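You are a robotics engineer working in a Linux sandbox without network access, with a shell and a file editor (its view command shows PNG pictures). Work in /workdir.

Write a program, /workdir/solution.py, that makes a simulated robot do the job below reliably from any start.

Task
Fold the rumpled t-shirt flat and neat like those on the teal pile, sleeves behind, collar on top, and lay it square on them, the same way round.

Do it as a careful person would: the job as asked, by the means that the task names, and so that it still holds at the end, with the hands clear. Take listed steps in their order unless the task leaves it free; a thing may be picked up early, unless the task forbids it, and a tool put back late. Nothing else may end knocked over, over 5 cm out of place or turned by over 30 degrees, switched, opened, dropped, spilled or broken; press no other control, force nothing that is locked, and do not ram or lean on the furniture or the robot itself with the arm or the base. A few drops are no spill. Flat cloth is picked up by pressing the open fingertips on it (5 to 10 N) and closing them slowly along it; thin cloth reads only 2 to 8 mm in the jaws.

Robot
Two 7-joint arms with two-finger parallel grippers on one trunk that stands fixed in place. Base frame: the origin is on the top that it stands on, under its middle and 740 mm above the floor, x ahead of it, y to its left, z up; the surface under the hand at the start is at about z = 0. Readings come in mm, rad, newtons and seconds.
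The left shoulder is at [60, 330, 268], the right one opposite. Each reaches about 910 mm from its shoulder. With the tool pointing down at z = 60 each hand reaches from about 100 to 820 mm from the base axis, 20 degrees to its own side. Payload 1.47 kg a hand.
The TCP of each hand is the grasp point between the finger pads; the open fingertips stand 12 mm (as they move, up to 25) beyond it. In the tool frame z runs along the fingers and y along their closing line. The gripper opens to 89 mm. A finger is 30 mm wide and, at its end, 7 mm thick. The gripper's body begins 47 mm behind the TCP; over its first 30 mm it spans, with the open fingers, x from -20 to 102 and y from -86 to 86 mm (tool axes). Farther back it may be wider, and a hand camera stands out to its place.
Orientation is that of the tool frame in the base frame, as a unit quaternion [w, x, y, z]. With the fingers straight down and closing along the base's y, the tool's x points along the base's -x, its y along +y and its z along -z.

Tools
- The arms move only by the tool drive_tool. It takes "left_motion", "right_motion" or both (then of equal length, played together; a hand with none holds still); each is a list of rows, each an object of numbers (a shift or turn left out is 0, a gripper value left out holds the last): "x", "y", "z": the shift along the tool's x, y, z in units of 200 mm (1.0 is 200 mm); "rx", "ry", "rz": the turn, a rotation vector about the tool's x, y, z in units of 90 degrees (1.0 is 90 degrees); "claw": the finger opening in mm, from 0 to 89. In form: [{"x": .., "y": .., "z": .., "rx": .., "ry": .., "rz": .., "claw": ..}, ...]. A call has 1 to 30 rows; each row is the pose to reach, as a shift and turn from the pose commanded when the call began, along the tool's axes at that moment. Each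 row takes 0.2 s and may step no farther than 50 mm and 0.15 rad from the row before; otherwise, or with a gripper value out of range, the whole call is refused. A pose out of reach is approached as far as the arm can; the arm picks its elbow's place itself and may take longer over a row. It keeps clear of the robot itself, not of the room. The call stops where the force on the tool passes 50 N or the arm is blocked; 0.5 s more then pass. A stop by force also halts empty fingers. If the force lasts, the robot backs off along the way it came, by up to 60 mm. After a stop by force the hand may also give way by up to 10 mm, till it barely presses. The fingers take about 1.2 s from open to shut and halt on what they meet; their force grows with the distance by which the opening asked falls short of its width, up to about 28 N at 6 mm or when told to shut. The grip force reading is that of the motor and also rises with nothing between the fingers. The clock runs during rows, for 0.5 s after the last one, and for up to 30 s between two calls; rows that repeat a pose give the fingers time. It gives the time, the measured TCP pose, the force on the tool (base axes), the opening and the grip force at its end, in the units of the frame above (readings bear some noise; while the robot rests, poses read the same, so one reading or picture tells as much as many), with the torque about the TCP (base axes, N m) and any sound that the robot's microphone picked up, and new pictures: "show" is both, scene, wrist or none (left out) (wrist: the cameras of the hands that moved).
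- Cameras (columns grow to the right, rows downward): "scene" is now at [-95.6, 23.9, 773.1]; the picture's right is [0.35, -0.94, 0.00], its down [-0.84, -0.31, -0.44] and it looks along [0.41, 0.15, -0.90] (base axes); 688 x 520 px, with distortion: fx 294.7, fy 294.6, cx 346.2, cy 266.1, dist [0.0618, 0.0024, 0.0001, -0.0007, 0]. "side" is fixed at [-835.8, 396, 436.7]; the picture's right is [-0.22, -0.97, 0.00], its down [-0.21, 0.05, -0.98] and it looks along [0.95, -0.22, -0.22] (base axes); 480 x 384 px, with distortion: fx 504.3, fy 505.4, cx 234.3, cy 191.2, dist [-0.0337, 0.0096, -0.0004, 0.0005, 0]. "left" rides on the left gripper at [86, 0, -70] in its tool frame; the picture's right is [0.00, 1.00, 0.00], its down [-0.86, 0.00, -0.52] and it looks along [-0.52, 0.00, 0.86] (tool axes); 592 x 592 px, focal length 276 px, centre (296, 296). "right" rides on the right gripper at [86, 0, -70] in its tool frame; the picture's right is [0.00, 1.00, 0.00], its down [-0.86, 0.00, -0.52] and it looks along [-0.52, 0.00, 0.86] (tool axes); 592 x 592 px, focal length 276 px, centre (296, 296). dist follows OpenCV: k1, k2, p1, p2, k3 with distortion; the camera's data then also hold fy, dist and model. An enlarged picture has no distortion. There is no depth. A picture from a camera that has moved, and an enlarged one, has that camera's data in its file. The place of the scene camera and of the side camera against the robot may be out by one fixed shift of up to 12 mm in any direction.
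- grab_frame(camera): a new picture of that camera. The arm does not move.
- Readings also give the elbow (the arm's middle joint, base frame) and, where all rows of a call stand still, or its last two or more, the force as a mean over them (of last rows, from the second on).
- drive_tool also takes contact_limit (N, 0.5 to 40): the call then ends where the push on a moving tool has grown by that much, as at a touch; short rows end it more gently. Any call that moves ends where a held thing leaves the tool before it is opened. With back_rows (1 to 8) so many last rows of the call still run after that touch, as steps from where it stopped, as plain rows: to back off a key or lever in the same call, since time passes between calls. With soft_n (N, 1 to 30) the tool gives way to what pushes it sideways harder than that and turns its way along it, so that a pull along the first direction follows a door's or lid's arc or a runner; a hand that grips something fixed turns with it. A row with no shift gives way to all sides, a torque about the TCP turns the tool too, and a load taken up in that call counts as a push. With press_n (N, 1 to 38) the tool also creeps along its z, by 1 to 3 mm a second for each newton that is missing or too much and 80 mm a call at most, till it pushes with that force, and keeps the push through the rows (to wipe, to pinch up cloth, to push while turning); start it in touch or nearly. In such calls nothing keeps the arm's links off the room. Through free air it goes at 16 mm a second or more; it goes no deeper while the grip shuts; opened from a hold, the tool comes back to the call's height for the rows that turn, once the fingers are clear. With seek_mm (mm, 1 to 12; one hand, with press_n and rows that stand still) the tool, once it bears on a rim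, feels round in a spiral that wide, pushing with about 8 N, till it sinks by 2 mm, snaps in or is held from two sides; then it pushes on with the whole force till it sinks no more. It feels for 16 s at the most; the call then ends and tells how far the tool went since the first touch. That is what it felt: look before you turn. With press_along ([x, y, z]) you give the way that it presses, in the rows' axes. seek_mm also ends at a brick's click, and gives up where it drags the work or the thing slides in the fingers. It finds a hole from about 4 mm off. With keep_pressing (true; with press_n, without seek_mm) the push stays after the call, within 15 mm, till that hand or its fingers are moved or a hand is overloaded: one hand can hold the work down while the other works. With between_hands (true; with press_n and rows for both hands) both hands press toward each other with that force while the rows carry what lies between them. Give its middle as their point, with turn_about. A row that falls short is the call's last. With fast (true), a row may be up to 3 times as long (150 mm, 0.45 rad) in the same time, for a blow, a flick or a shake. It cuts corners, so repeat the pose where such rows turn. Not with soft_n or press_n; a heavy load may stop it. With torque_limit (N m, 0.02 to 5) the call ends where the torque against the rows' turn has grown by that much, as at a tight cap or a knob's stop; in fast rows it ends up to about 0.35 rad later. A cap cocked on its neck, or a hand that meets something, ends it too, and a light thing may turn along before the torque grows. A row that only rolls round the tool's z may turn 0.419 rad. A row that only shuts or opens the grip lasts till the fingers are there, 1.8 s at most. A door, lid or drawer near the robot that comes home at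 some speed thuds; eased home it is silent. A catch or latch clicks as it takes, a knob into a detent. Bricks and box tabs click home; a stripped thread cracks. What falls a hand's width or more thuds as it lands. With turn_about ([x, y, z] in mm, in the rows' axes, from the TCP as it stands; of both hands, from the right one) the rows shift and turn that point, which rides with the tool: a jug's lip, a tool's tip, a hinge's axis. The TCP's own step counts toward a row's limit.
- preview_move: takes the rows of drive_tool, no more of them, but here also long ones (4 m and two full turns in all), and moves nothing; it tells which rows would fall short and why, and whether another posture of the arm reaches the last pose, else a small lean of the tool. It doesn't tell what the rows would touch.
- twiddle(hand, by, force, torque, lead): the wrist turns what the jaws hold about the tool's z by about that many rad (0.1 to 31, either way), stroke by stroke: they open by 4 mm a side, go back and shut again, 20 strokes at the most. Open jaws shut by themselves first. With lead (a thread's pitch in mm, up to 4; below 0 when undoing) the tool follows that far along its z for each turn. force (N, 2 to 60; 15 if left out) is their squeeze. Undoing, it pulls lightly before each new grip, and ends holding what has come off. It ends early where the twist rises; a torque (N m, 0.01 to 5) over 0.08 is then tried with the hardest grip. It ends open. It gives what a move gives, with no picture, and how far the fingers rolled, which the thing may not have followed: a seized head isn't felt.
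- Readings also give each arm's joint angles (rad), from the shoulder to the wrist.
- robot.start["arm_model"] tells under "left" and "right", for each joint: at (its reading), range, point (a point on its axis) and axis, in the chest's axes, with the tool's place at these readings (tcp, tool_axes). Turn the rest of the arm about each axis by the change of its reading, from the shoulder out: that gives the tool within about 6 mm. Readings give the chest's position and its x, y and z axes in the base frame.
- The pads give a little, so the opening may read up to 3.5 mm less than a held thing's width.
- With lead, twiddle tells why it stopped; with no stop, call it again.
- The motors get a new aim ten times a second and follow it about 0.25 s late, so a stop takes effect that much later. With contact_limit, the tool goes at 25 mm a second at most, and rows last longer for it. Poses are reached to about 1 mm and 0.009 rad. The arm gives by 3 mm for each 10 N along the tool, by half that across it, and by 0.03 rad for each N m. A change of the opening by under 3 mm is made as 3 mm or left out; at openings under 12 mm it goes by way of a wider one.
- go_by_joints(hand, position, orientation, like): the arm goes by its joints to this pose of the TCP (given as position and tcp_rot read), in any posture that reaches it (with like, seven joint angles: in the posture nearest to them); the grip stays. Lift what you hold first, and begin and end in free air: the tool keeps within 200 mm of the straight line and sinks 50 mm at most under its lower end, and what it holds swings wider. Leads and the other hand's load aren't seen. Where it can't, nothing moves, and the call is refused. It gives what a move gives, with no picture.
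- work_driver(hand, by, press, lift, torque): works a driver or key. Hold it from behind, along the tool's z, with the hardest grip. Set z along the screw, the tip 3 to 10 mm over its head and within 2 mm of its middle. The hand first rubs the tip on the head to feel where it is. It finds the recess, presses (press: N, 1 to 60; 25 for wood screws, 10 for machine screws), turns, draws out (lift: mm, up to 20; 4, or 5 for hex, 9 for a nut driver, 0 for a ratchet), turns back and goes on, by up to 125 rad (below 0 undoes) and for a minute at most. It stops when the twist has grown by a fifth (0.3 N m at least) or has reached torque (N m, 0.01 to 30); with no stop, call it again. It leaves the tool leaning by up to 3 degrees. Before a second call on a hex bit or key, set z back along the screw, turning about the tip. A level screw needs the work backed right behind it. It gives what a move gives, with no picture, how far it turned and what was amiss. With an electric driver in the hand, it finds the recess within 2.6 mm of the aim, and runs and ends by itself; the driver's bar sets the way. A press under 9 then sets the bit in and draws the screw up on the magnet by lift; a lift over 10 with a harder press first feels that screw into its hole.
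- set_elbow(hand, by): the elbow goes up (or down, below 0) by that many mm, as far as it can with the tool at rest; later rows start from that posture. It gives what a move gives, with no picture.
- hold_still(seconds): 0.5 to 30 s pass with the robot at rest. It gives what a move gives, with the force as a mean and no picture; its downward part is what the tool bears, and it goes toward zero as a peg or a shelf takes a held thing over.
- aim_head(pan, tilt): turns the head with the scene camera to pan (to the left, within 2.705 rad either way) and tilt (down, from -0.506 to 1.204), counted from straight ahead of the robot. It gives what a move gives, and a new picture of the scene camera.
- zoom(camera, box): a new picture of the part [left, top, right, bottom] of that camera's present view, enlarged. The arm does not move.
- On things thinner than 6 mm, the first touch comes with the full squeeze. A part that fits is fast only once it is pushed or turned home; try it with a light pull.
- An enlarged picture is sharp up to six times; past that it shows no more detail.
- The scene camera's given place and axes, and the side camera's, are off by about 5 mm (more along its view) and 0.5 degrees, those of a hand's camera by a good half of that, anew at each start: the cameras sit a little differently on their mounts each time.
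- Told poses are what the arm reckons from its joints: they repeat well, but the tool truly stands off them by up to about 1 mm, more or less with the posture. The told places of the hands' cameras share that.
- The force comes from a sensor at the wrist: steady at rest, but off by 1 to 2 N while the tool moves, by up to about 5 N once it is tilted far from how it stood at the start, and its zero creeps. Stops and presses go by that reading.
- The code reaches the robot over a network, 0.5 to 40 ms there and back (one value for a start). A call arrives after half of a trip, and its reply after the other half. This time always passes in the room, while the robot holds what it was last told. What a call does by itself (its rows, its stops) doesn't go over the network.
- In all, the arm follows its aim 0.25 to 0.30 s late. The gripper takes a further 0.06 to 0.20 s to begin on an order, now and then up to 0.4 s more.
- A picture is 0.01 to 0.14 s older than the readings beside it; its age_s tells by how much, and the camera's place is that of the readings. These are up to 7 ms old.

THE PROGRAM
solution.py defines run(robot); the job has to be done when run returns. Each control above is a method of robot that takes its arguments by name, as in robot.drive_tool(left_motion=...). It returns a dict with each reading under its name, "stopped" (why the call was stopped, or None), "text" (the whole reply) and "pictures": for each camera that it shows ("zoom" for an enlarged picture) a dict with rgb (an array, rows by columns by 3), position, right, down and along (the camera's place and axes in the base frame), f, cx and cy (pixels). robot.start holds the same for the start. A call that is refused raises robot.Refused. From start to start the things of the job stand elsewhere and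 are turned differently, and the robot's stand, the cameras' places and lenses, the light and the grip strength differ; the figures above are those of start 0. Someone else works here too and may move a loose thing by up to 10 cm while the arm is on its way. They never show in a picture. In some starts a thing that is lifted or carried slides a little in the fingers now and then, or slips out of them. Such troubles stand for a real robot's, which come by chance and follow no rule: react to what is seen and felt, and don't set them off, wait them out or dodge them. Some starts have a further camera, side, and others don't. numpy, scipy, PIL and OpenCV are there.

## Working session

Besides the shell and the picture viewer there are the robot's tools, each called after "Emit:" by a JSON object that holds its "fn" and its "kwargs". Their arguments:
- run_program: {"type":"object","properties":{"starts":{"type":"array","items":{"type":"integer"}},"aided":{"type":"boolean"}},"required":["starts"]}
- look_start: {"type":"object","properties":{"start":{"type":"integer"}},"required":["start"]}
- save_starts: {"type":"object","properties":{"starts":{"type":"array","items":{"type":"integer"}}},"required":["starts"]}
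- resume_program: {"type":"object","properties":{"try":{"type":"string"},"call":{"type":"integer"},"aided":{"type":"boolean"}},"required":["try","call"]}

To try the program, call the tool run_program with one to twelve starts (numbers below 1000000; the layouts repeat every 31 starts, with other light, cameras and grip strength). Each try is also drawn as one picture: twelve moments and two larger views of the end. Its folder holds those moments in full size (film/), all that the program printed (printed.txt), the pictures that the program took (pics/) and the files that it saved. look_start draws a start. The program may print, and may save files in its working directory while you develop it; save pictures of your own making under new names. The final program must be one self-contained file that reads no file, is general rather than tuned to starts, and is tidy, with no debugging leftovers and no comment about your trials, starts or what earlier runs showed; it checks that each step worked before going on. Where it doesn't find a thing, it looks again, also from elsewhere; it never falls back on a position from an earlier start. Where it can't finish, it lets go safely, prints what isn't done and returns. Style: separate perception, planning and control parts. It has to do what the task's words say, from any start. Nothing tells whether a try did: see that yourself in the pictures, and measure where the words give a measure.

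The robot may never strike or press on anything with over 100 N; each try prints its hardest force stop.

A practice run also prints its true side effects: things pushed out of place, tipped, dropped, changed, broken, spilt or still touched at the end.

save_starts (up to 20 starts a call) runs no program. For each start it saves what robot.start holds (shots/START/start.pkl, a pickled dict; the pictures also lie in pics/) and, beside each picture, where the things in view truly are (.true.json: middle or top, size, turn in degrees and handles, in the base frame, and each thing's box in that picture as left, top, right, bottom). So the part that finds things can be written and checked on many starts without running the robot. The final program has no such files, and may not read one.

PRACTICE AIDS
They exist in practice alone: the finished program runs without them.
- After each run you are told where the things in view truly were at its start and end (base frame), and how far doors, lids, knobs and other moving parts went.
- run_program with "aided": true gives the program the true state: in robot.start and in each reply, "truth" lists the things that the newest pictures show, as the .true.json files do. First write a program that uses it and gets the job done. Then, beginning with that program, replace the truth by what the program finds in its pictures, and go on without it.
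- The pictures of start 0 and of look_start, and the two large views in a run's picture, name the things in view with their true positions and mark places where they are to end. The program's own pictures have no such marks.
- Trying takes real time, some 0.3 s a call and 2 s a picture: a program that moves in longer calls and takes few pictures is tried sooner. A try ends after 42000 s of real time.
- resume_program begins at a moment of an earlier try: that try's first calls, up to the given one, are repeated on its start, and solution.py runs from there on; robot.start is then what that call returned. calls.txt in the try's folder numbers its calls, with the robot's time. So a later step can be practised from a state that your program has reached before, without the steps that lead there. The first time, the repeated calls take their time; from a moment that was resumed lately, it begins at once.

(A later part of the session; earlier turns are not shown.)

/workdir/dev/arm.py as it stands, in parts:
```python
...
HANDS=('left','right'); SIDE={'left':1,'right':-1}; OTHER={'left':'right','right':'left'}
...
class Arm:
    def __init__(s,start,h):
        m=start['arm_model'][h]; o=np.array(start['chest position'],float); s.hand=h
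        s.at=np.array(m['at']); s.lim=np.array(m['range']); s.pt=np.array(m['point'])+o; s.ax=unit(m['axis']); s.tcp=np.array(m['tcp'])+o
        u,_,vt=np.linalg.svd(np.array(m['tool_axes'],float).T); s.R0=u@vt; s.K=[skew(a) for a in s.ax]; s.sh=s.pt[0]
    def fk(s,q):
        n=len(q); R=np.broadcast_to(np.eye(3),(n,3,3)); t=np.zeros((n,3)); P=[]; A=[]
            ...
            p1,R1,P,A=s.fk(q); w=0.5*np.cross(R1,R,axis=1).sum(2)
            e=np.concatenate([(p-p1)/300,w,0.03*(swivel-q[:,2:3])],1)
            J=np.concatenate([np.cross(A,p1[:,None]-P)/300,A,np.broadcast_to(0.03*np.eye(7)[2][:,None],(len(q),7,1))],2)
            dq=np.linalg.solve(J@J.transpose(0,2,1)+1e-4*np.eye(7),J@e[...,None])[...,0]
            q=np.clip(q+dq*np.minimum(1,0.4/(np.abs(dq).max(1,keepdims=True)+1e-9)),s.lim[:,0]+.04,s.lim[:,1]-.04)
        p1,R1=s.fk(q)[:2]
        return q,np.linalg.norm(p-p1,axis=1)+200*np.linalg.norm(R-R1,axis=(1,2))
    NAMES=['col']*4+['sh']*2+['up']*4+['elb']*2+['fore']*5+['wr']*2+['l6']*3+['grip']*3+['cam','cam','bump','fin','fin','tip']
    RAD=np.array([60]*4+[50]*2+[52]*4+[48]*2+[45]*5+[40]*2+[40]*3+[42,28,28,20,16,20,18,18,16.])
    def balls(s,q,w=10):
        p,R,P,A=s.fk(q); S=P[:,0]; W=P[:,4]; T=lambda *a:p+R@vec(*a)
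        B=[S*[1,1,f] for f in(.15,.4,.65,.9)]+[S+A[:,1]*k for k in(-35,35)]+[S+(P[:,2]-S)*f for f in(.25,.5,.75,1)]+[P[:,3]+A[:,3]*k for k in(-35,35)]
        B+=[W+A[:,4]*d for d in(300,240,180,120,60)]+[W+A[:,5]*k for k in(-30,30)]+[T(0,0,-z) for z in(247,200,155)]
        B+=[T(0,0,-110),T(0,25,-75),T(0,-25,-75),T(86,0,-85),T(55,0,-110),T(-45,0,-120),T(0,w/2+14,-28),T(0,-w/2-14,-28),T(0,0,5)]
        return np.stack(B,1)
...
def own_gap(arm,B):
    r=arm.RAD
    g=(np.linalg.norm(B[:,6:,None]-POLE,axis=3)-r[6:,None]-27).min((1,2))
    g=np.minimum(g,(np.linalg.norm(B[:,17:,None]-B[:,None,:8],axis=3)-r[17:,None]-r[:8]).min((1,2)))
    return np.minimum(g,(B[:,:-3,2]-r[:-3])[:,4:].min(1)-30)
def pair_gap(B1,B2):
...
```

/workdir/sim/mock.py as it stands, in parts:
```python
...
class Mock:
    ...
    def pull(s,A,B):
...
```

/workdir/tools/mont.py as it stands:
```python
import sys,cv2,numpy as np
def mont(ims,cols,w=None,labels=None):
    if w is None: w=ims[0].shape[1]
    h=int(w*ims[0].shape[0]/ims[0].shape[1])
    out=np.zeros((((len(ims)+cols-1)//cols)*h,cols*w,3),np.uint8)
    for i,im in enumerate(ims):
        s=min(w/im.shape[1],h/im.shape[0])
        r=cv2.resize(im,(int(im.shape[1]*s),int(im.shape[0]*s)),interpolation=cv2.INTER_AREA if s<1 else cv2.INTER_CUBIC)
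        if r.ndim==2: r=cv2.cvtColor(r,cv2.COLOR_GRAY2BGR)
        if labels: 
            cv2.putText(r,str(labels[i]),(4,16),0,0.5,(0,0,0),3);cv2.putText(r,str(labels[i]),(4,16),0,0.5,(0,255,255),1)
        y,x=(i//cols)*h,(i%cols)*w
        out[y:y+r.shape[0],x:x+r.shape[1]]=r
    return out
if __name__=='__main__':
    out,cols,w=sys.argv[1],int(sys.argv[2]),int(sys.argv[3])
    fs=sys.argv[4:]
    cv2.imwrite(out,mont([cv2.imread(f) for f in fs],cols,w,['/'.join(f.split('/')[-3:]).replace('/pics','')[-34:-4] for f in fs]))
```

View /workdir/runs/009_start5/film.png

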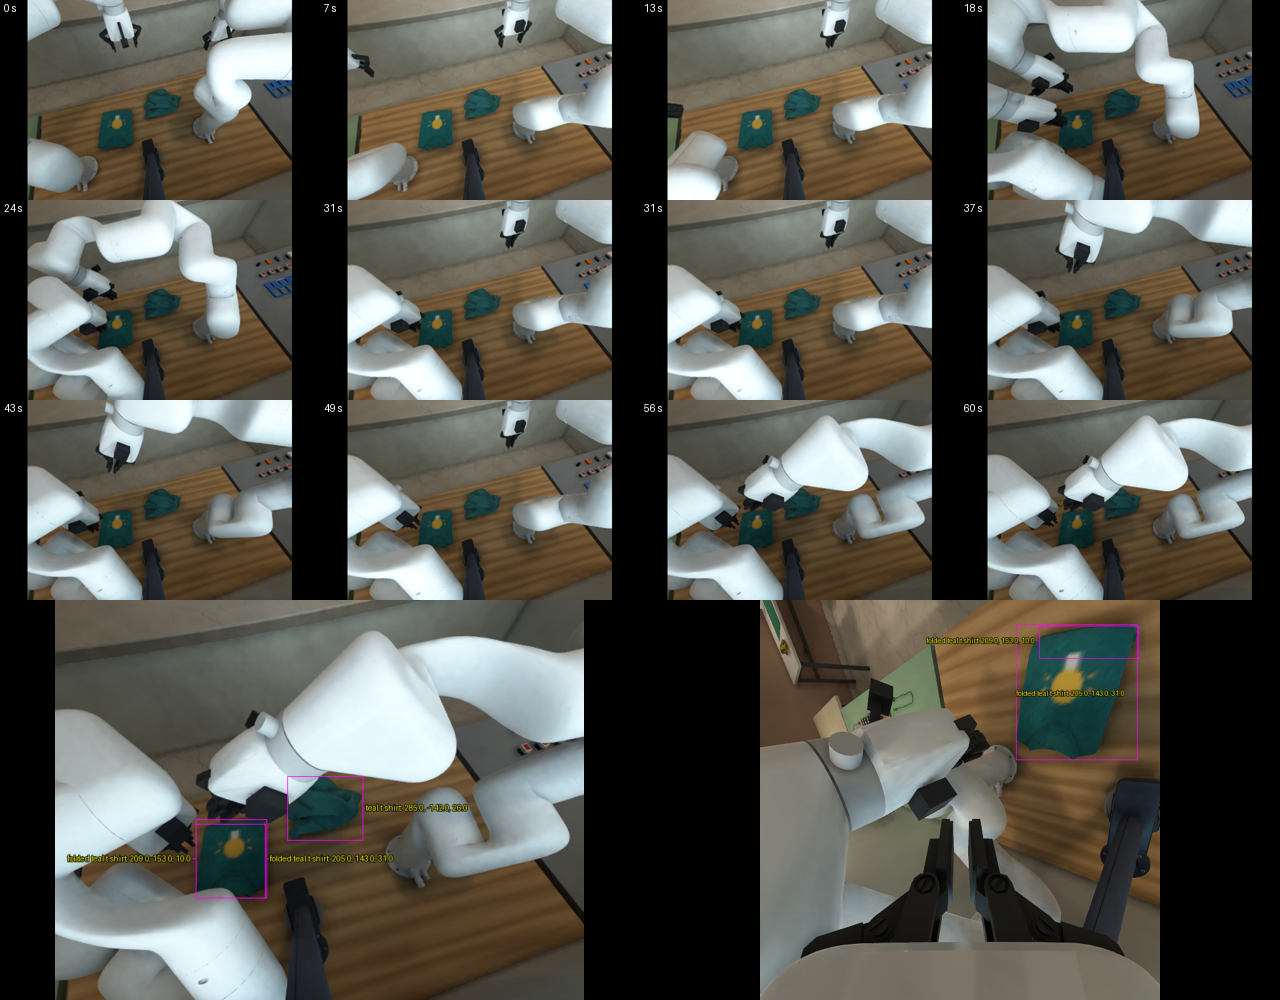

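```bash
cd /workdir/dev; python3 - <<'E'
s=open('arm.py').read()
s=s.replace("s.sh=s.pt[0]\n","s.sh=s.pt[0]; s.back=np.sign(s.ax[4]@(s.pt[3]-s.pt[4]))\n")
s=s.replace("W+A[:,4]*d for","W+A[:,4]*d*s.back for")
s=s.replace("[P[:,3]+A[:,3]*k for k in(-35,35)]","[(P[:,3]+P[:,2])/2+A[:,3]*k for k in(-55,55)]")
s=s.replace("    return np.minimum(g,(B[:,:-3,2]-r[:-3])[:,4:].min(1)-30)","    g=np.minimum(g,np.minimum((B[...,0]-r).min(1)+200,600-(B[...,0]+r).max(1)))\n    return np.minimum(g,(B[:,:-3,2]-r[:-3])[:,4:].min(1)-20)")
s=s.replace("20,16,20,18,18,16.]","24,18,22,20,20,16.]")
open('arm.py','w').write(s)
E
python3 an1.py | grep -v outside | awk '{print}' | cut -c1-130; python3 an1.py | grep outside | awk '{for(i=1;i<=NF;i++) if($i=="minx") printf "%s ",$(i+1)}'; python3 - <<'E'
import pickle,glob; from arm import *
st=pickle.load(open('/workdir/shots/2/start.pkl','rb')); ARM={h:Arm(st,h) for h in HANDS}; N=Arm.NAMES; r=Arm.RAD
print('\nfree, small gaps')
for f in sorted(glob.glob('/workdir/runs/009_*/rec.pkl')):
    for tag,goal,l in pickle.load(open(f,'rb')):
        if l['stopped'] or 'out of reach' in l['text']: continue
        B={h:ARM[h].balls(np.array([l[h+'_joint angles']]),l[h+'_opening']) for h in HANDS}; D=np.linalg.norm(B['left'][0][:,None]-B['right'][0],axis=2)-r[:,None]-r; i,j=np.unravel_index(D.argmin(),D.shape)
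        g=[round(D.min())]+[round(own_gap(ARM[h],B[h])[0]) for h in HANDS]
        if min(g)<25: print(f[22:26],tag,g,N[i],N[j],end='; ')
E
```

```text
start1/r left hand on the other arm None | pair 6 bump cam | self 372 wr up | pole 178 elb 9
start1/r left hand on the other arm None | pair 4 bump cam | self 342 wr up | pole 185 elb 9
start126 left would meet the other arm 25.0 | pair 2 l6 cam | self 311 wr up | pole 229 elb 9
start126 left hand on the other arm None | pair 4 cam cam | self 312 wr up | pole 222 elb 10
start126 left would meet the other arm 19.0 | pair 6 grip cam | self 192 tip col | pole 263 elb 10
start126 right would meet the other arm 11.0 | pair 2 bump l6 | self 151 wr sh | pole 219 fore 9
start126 left would meet the other arm 12.0 | pair -1 bump grip | self 378 wr up | pole 287 up 6
start126 right would meet the other arm 12.0 | pair -5 grip cam | self 186 wr sh | pole 287 bump 16
start126 left hand on the other arm None | pair 6 grip cam | self 260 cam sh | pole 212 fore 10
start126 left hand on the other arm None | pair -3 cam grip | self 221 wr up | pole 227 tip 16
start126 right ld meet the robot's body 15.0 | pair 163 cam sh | self 161 wr sh | pole 4 l6 7
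start13/ right hand on the other arm None | pair -2 cam bump | self 396 wr up | pole 109 elb 7
start2/r left would meet the other arm 10.0 | pair 64 l6 sh | self 253 fin col | pole 33 tip 16
start2/r right would meet the other arm 20.0 | pair 5 grip grip | self 293 wr up | pole 214 elb 10
start2/r left hand on the other arm 23.0 | pair 13 grip grip | self 203 wr sh | pole 168 elb 9
start2/r left hand on the other arm None | pair 15 fin fin | self 284 wr up | pole 253 elb 10
start2/r left hand on the other arm 25.0 | pair 3 grip cam | self 290 wr up | pole 248 elb 10
start2/r left would meet the other arm 6.0 | pair 6 l6 l6 | self 211 fin sh | pole 284 up 6
start2/r right would meet the other arm 4.0 | pair -9 cam cam | self 217 wr sh | pole 223 elb 10
start33/ left ld meet the robot's body 20.0 | pair 421 l6 elb | self 19 fin sh | pole 216 bump 7
start33/ left would meet the other arm 3.0 | pair 13 fin grip | self 240 wr up | pole 234 elb 10
start33/ right would meet the other arm 23.0 | pair 15 l6 l6 | self 265 fin col | pole 205 fin 16
start33/ left would meet the other arm 7.0 | pair 0 l6 bump | self 240 wr sh | pole 223 fore 9
start33/ left ld meet the robot's body 9.0 | pair 197 bump sh | self 142 cam col | pole 8 fin 3
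start33/ right would meet the other arm 10.0 | pair 1 l6 l6 | self 224 fin col | pole 226 fin 16
start33/ left would meet the other arm 9.0 | pair 5 l6 l6 | self 224 tip sh | pole 265 fore 11
start33/ left hand on the other arm None | pair -11 fin fin | self 286 wr up | pole 38 fore 9
start33/ left would meet the other arm 16.0 | pair 11 grip fin | self 197 wr sh | pole 231 elb 10
start33/ right hand on the other arm None | pair 10 grip cam | self 129 fin sh | pole 124 elb 8
start5/r left hand on the other arm None | pair 0 cam grip | self 84 grip sh | pole -1 elb 5
start5/r left hand on the other arm None | pair 3 cam grip | self 60 grip sh | pole 20 fore 6
start64/ left would meet the other arm 25.0 | pair 0 grip cam | self 280 wr up | pole 227 elb 10
start64/ left hand on the other arm 16.0 | pair 6 cam grip | self 215 grip col | pole 186 tip 16
start64/ left hand on the other arm None | pair -5 fin cam | self 224 wr sh | pole 231 elb 10
start64/ right would meet the other arm 25.0 | pair 1 grip bump | self 312 wr up | pole 232 elb 10
start64/ left would meet the other arm 11.0 | pair 16 bump l6 | self 236 cam sh | pole 301 up 6
start64/ left hand on the other arm None | pair 5 cam grip | self 194 wr sh | pole 231 fin 16
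start64/ left hand on the other arm 23.0 | pair 6 grip grip | self 310 cam up | pole 324 up 5
start64/ right would meet the other arm 8.0 | pair -5 grip cam | self 361 fin up | pole 272 elb 9
start7/r left hand on the other arm None | pair 2 grip cam | self 371 wr up | pole 173 elb 9
start7/r left hand on the other arm None | pair 3 grip cam | self 357 wr up | pole 176 elb 9
start7/r left hand on the other arm None | pair -7 cam cam | self 303 wr up | pole 119 fin 16
start95/ right would meet the other arm 22.0 | pair 2 l6 l6 | self 246 fin sh | pole 225 elb 10
start95/ left hand on the other arm None | pair 2 grip cam | self 147 wr sh | pole 221 tip 16
start95/ left would meet the other arm 25.0 | pair 4 l6 l6 | self 196 grip col | pole 264 wr 8
start95/ left hand on the other arm None | pair -1 cam cam | self 192 wr up | pole 253 fin 16
start95/ left would meet the other arm 5.0 | pair -1 grip cam | self 287 wr up | pole 315 up 5
start95/ left would meet the other arm 13.0 | pair -10 bump bump | self 298 wr up | pole 215 elb 10
-197 -183 -195 -191 -217 -190 -202 -211 -172 -192 -228 -218 -188 -199 -210 -193 -191 -181 
free, small gaps
t1/r k [45, 136, -47] grip cam; t1/r k [16, 55, 105] cam bump; t126 pole left [156, 13, 75] l6 sh; t30/ down [469, 24, 74] elb elb; t30/ down [490, 13, 74] sh sh; t30/ down [495, 2, 74] sh sh; t33/ pole right [161, 75, 24] sh cam; t5/r k0 [117, -30, 87] wr bump; t5/r k0 [37, -31, 108] wr grip; t64/ pole left [118, 20, 74] cam sh; t7/r k [44, 153, -7] grip cam; t7/r k [17, 33, 105] cam bump; t95/ arm left [-10, 37, 99] grip cam; t95/ pole left [193, 24, 75] fin sh; t95/ pole right [127, 75, 4] elb l6; t95/ arm right [3, 118, 80] wr l6; 
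```

```bash
cd /workdir; head -12 runs/009_start33/calls.txt | cut -c1-400; cd dev; cat > an2.py <<'E'
import re,glob,ast; from arm import *; import pickle
st=pickle.load(open('/workdir/shots/2/start.pkl','rb')); ARM={h:Arm(st,h) for h in HANDS}
for s in(11,7,13,1):
    for tag,goal,l in pickle.load(open(f'/workdir/runs/009_start{s}/rec.pkl','rb'))[:12]:
        print(s,tag,l['stopped'] and 'STOP',*[np.round(l[h+'_joint angles'],2) for h in HANDS[:1+(s!=11)]])
E
python3 an2.py | cut -c1-130
```

```text
1 3.9 s go_by_joints
2 7.5 s go_by_joints
3 9.2 s drive_tool
4 10.0 s go_by_joints
5 10.7 s go_by_joints
6 12.0 s drive_tool
7 14.0 s go_by_joints
8 14.0 s preview_move
9 16.6 s drive_tool
10 18.1 s drive_tool
11 20.3 s go_by_joints
12 21.0 s go_by_joints
11 down None [-1.59 -0.25 -0.03  2.92 -0.02  0.82  1.43]
11 pushed None [-1.21 -0.26  0.38  2.96  0.17  0.62  2.03]
11 down None [-0.72  0.18 -0.07  2.53  0.02  0.43  0.67]
11 pushed None [-0.49 -0.1   0.09  2.91  0.01  0.33  1.05]
11 down None [ 0.49 -0.18 -0.04  2.98 -0.01  0.34 -1.2 ]
11 pushed None [ 0.14 -0.2  -0.39  3.   -0.23  0.34 -1.71]
11 down STOP [-0.23  0.24 -0.1   2.38  0.03  0.52 -0.45]
11 pushed None [-0.34 -0.07 -0.2   2.82 -0.05  0.38 -0.59]
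7 k0 None [ 1.11 -0.5   0.02  2.44  0.59  0.18  0.94] [ 0.92 -0.87  0.02  2.09  0.02  1.91  0.6 ]
7 k None [1.03 0.46 0.12 1.58 0.02 0.58 1.44] [ 0.74 -1.47 -0.92  2.58 -0.41  1.8   0.09]
7 k STOP [ 1.04  0.5   0.1   1.48 -0.04  1.02  1.4 ] [ 0.75 -1.36 -0.27  2.94 -0.4   1.62  0.5 ]
7 k STOP [ 1.03  0.48  0.09  1.62 -0.06  1.11  1.38] [ 0.81 -1.29 -0.19  3.07 -0.27  1.44  0.68]
7 k0 None [ 1.29 -0.5   0.05  2.46 -0.44  0.16  2.08] [ 0.71 -0.5  -0.01  1.89 -0.    1.74 -2.77]
7 k None [ 1.32  0.45  0.02  1.59 -0.12  0.58  1.75] [ 1.21 -1.21 -1.1   2.35 -0.48  1.52 -2.96]
7 k None [ 1.96  0.31 -0.7   2.32 -0.51 -0.23  2.24] [ 1.33 -1.1  -1.05  2.69 -0.68  1.22 -2.61]
7 k STOP [ 1.51  0.32 -0.16  2.05  0.11  0.84  1.71] [ 2.   -0.48 -1.34  2.56 -0.55  1.02 -2.46]
7 k0 None [ 1.28  0.11  0.03  1.86 -0.47  0.14  2.07] [ 0.1  -0.54 -0.    1.92 -0.    1.75 -0.24]
7 k None [ 1.17 -0.28  0.12  2.63 -0.67  0.02  2.29] [ 0.28 -0.65  0.23  2.56  0.43  1.22 -0.02]
7 k None [ 0.7   0.6   0.91  2.36  0.59 -0.89  0.87] [ 0.13 -0.6   0.26  2.74  0.18  1.   -0.08]
7 k None [ 1.54  1.11 -0.51  0.8   0.47  1.31  1.5 ] [-0.06 -0.12  0.16  2.59 -0.06  0.92 -0.19]
13 k0 None [ 0.68 -0.62 -0.01  2.   -0.34  2.18 -2.29] [0.91 0.46 0.04 1.24 1.   0.96 0.22]
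13 k STOP [ 0.7  -0.98 -0.2   2.31 -0.37  2.03 -2.36] [1.01 0.58 0.09 1.24 1.   0.69 0.2 ]
13 k STOP [ 0.68 -0.98 -0.2   2.31 -0.36  2.02 -2.37] [1.01 0.58 0.09 1.24 0.99 0.69 0.21]
13 k None [ 0.76 -0.41 -0.18  2.88 -0.42  1.13 -1.94] [0.96 1.09 0.   0.88 0.63 1.15 0.32]
13 k0 None [-0.43 -0.54  0.01  1.96 -0.26  1.69 -0.14] [1.41 0.54 0.01 1.27 0.48 0.31 0.87]
13 k None [-0.23 -0.6  -0.15  2.6   0.47  1.2  -0.22] [ 1.4   0.2  -0.12  1.98  0.22  0.39  0.87]
13 k None [-0.39 -0.53  0.04  2.71  0.02  0.97 -0.06] [ 0.83  0.69  0.59  1.67  1.5   0.27 -0.55]
13 k STOP [ 0.87 -0.09 -1.02  2.7  -1.12  1.09  0.99] [1.2  1.07 0.26 1.14 0.24 0.46 0.93]
13 k0 None [-0.82 -0.46 -0.04  2.19  0.91  1.93 -0.42] [1.16 0.32 0.03 1.2  0.33 1.22 0.82]
13 k None [-0.66 -0.53 -0.04  2.47 -0.02  1.2  -0.37] [1.11 0.83 0.44 1.26 0.87 0.29 0.21]
13 k None [-0.52 -0.55  0.16  2.71  0.1   0.97 -0.13] [ 0.66  0.79  0.85  1.68  1.31  0.12 -0.5 ]
13 k None [ 0.    0.31  0.32  2.2  -0.5   1.42  1.04] [ 1.42  0.77 -0.17  1.34  0.13  1.04  0.92]
1 k0 None [ 0.82 -0.32  0.02  2.18  1.1   0.68  0.19] [ 0.9  -0.71  0.    2.02 -0.    1.82  0.87]
1 k None [1.06 0.77 0.12 0.95 0.02 1.18 1.16] [ 0.53 -1.67 -1.04  2.69 -0.34  1.74  0.29]
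1 k STOP [ 1.    0.53  0.12  1.48 -0.    0.97  1.05] [ 0.7  -1.36 -0.09  3.01 -0.26  1.48  0.77]
1 k STOP [ 0.97  0.47  0.06  1.75 -0.09  1.02  1.06] [ 0.83 -0.78  0.07  3.   -0.09  1.02  1.03]
1 k0 None [ 1.21 -0.57  0.02  2.44  0.86  0.36  0.59] [ 0.56 -0.38  0.02  1.8   0.01  1.71  0.54]
1 k None [1.16 0.37 0.18 1.71 0.09 0.55 1.28] [ 0.43 -0.67 -0.72  2.5   0.1   1.28 -0.22]
1 k None [ 0.07  0.93  1.37  2.48  0.43 -0.72  0.34] [ 0.47 -0.5  -0.13  2.68 -0.08  0.96  0.36]
1 k None [ 1.1   0.25  0.16  2.16 -0.06  0.73  1.34] [ 0.58  0.13  0.07  2.29 -0.08  1.09  0.7 ]
1 k0 None [1.15 0.03 0.2  1.91 0.76 0.23 0.73] [ 0.02 -0.54  0.01  1.92  0.    1.75 -0.  ]
1 k None [ 1.1  -0.36  0.14  2.62  2.08  0.33 -0.65] [ 0.15 -0.45  0.42  2.37  0.19  1.19  0.43]
1 k None [ 1.04  0.17  0.24  2.26  2.54  0.36 -1.17] [ 0.08 -0.51  0.25  2.68  0.15  0.96  0.18]
1 k None [ 1.5   0.92 -0.28  1.09  0.25  1.16  1.26] [-0.08 -0.13  0.09  2.59  0.    0.93 -0.03]
```

```bash
cd /workdir/dev; cat > an3.py <<'E'
import pickle,glob; from arm import *
st=pickle.load(open('/workdir/shots/2/start.pkl','rb')); ARM={h:Arm(st,h) for h in HANDS}
from scipy.spatial.transform import Rotation as Rot
cases=[]
for s in(7,13,1,5):
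    R_=pickle.load(open(f'/workdir/runs/009_start{s}/rec.pkl','rb'))
    for (t0,g0,a),(t1,g1,b) in zip(R_,R_[1:]):
        if t1=='k' and not b['stopped'] and 'out of reach' not in b['text']:
            for h in HANDS: cases.append((h,np.array(a[h+'_joint angles']),np.array(b[h+'_joint angles'])))
for s in(11,20,30):
    R_=pickle.load(open(f'/workdir/runs/009_start{s}/rec.pkl','rb'))
    for (t0,g0,a),(t1,g1,b) in zip(R_,R_[1:]):
        if t1=='pushed' and not b['stopped']: cases.append(('left',np.array(a['left_joint angles']),np.array(b['left_joint angles'])))
def track(h,q0,q1,W,pull):
    A=ARM[h]; p0,R0=[x[0] for x in A.fk(q0[None])[:2]]; p1,R1=[x[0] for x in A.fk(q1[None])[:2]]; w=Rot.from_matrix(R0.T@R1).as_rotvec(); q=q0.copy()
    for f in np.linspace(0,1,25)[1:]:
        p=p0+(p1-p0)*f; R=R0@Rot.from_rotvec(w*f).as_matrix()
        for k in range(2):
            pp,RR,P,X=[x[0] for x in A.fk(q[None])]; e=np.r_[(p-pp)/300,0.5*np.cross(RR,R,axis=0).sum(1)]; J=np.vstack([np.cross(X,pp-P).T/300,X.T])
            Ji=(J/W).T@np.linalg.inv((J/W)@J.T+1e-5*np.eye(6)); q=q+Ji@e+(np.eye(7)-Ji@J)@(pull(q,q0))
    return q
for name,W,pull in(('minnorm',np.ones(7),lambda q,q0:0*q),('back to q0',np.ones(7),lambda q,q0:.1*(q0-q)),('mid',np.ones(7),lambda q,q0:.01*(ARM['left'].lim.mean(1)-q)),('w',vec(3,3,3,2,1,1,1),lambda q,q0:0*q),('w3',vec(1,1,2,1,1,1,1),lambda q,q0:0*q)):
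    E=[track(h,a,b,W,pull)[2]-b[2] for h,a,b in cases]; print(name,np.round(np.percentile(np.abs(E),[50,80,95]),3))
    if name=='minnorm': print([(round(b[2]-a[2],2).item(),round(e,2).item()) for (h,a,b),e in zip(cases,E)])
E
python3 an3.py
```

```text
minnorm [0.013 0.041 0.359]
[(0.09, -0.01), (-0.94, -0.0), (-0.03, -0.01), (-1.1, 0.27), (-0.73, 0.01), (0.05, 0.02), (0.09, -0.04), (0.24, 0.0), (0.79, 1.03), (0.03, 0.0), (-1.42, 26.92), (-0.1, 0.0), (0.03, 0.0), (-0.08, -0.04), (-0.16, 0.01), (-0.13, -0.03), (0.19, 0.01), (0.71, 0.05), (0.0, 0.25), (0.41, -0.02), (0.19, 0.01), (0.42, 0.04), (0.16, 0.42), (-1.02, -0.01), (0.1, -0.02), (-1.05, -0.0), (0.16, -0.03), (-0.74, -0.0), (1.19, -0.07), (0.59, -0.01), (-1.21, 0.01), (0.2, -0.01), (-0.07, -0.03), (0.41, 0.0), (0.1, -0.03), (-0.18, 0.0), (-0.52, -0.13), (-0.16, 0.0), (0.41, 0.02), (0.15, 0.02), (-0.36, 0.0), (-0.1, -0.0), (0.48, -0.02), (0.23, -0.04), (-0.49, 0.01), (-0.15, 0.01), (0.09, 0.01), (-0.08, -0.0), (-0.03, 0.0)]
back to q0 [0.022 0.179 0.838]
mid [0.102 0.164 0.306]
w [0.056 0.234 0.478]
w3 [0.053 0.156 0.389]
```

```bash
cd /workdir; grep -H "open 0\.[6-9]\|lies_open': 0\.[6-9]" runs/00[4-8]_*/log.txt | sed 's/truth.*own_corners//' | cut -c1-200 | head -20; ls runs/007_start1 runs/007_start2 runs/008_start19 | grep png | tr '\n' ' '; ls runs/006_start7 runs/005_start7| grep png | tr '\n' ' '
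```

```text
001_hang_scene.png 002_hang_left.png 003_hang_right.png 004_precatch_left.png 005_caught_left.png 006_level_scene.png 007_hang_scene.png 008_hang_right.png 009_hang_left.png 010_precatch_right.png 011_caught_right.png 012_level_scene.png 013_level_left.png 014_level_right.png 015_spread_scene.png 016_spread_left.png 017_spread_right.png 018_spread_side.png film.png 001_hang_scene.png 002_hang_right.png 003_hang_left.png 004_precatch_right.png 005_caught_right.png 006_level_scene.png 007_hang_scene.png 008_hang_left.png 009_hang_right.png 010_precatch_left.png 011_caught_left.png 012_level_scene.png 013_level_left.png 014_level_right.png 015_spread_scene.png 016_spread_left.png 017_spread_right.png 018_spread_side.png film.png 001_crumple_left.png 002_pinched_left.png 003_hang_scene.png 004_hang_left.png 005_hang_right.png 006_diag_scene.png 007_diaglaid_scene.png 008_diaglaid_zoom.png 009_released_zoom.png 010_pinched_right.png 011_second_scene.png 012_second_left.png 013_second_right.png 014_second_side.png film.png film.png film.png 
```

```bash
cd /workdir; python3 tools/mont.py view/a.png 4 490 runs/008_start{19,38,11,44}/008*.png runs/008_start{19,1,11,73}/009*.png runs/007_start{1,2,33,13}/015*.png
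```

```text
(no output)
```

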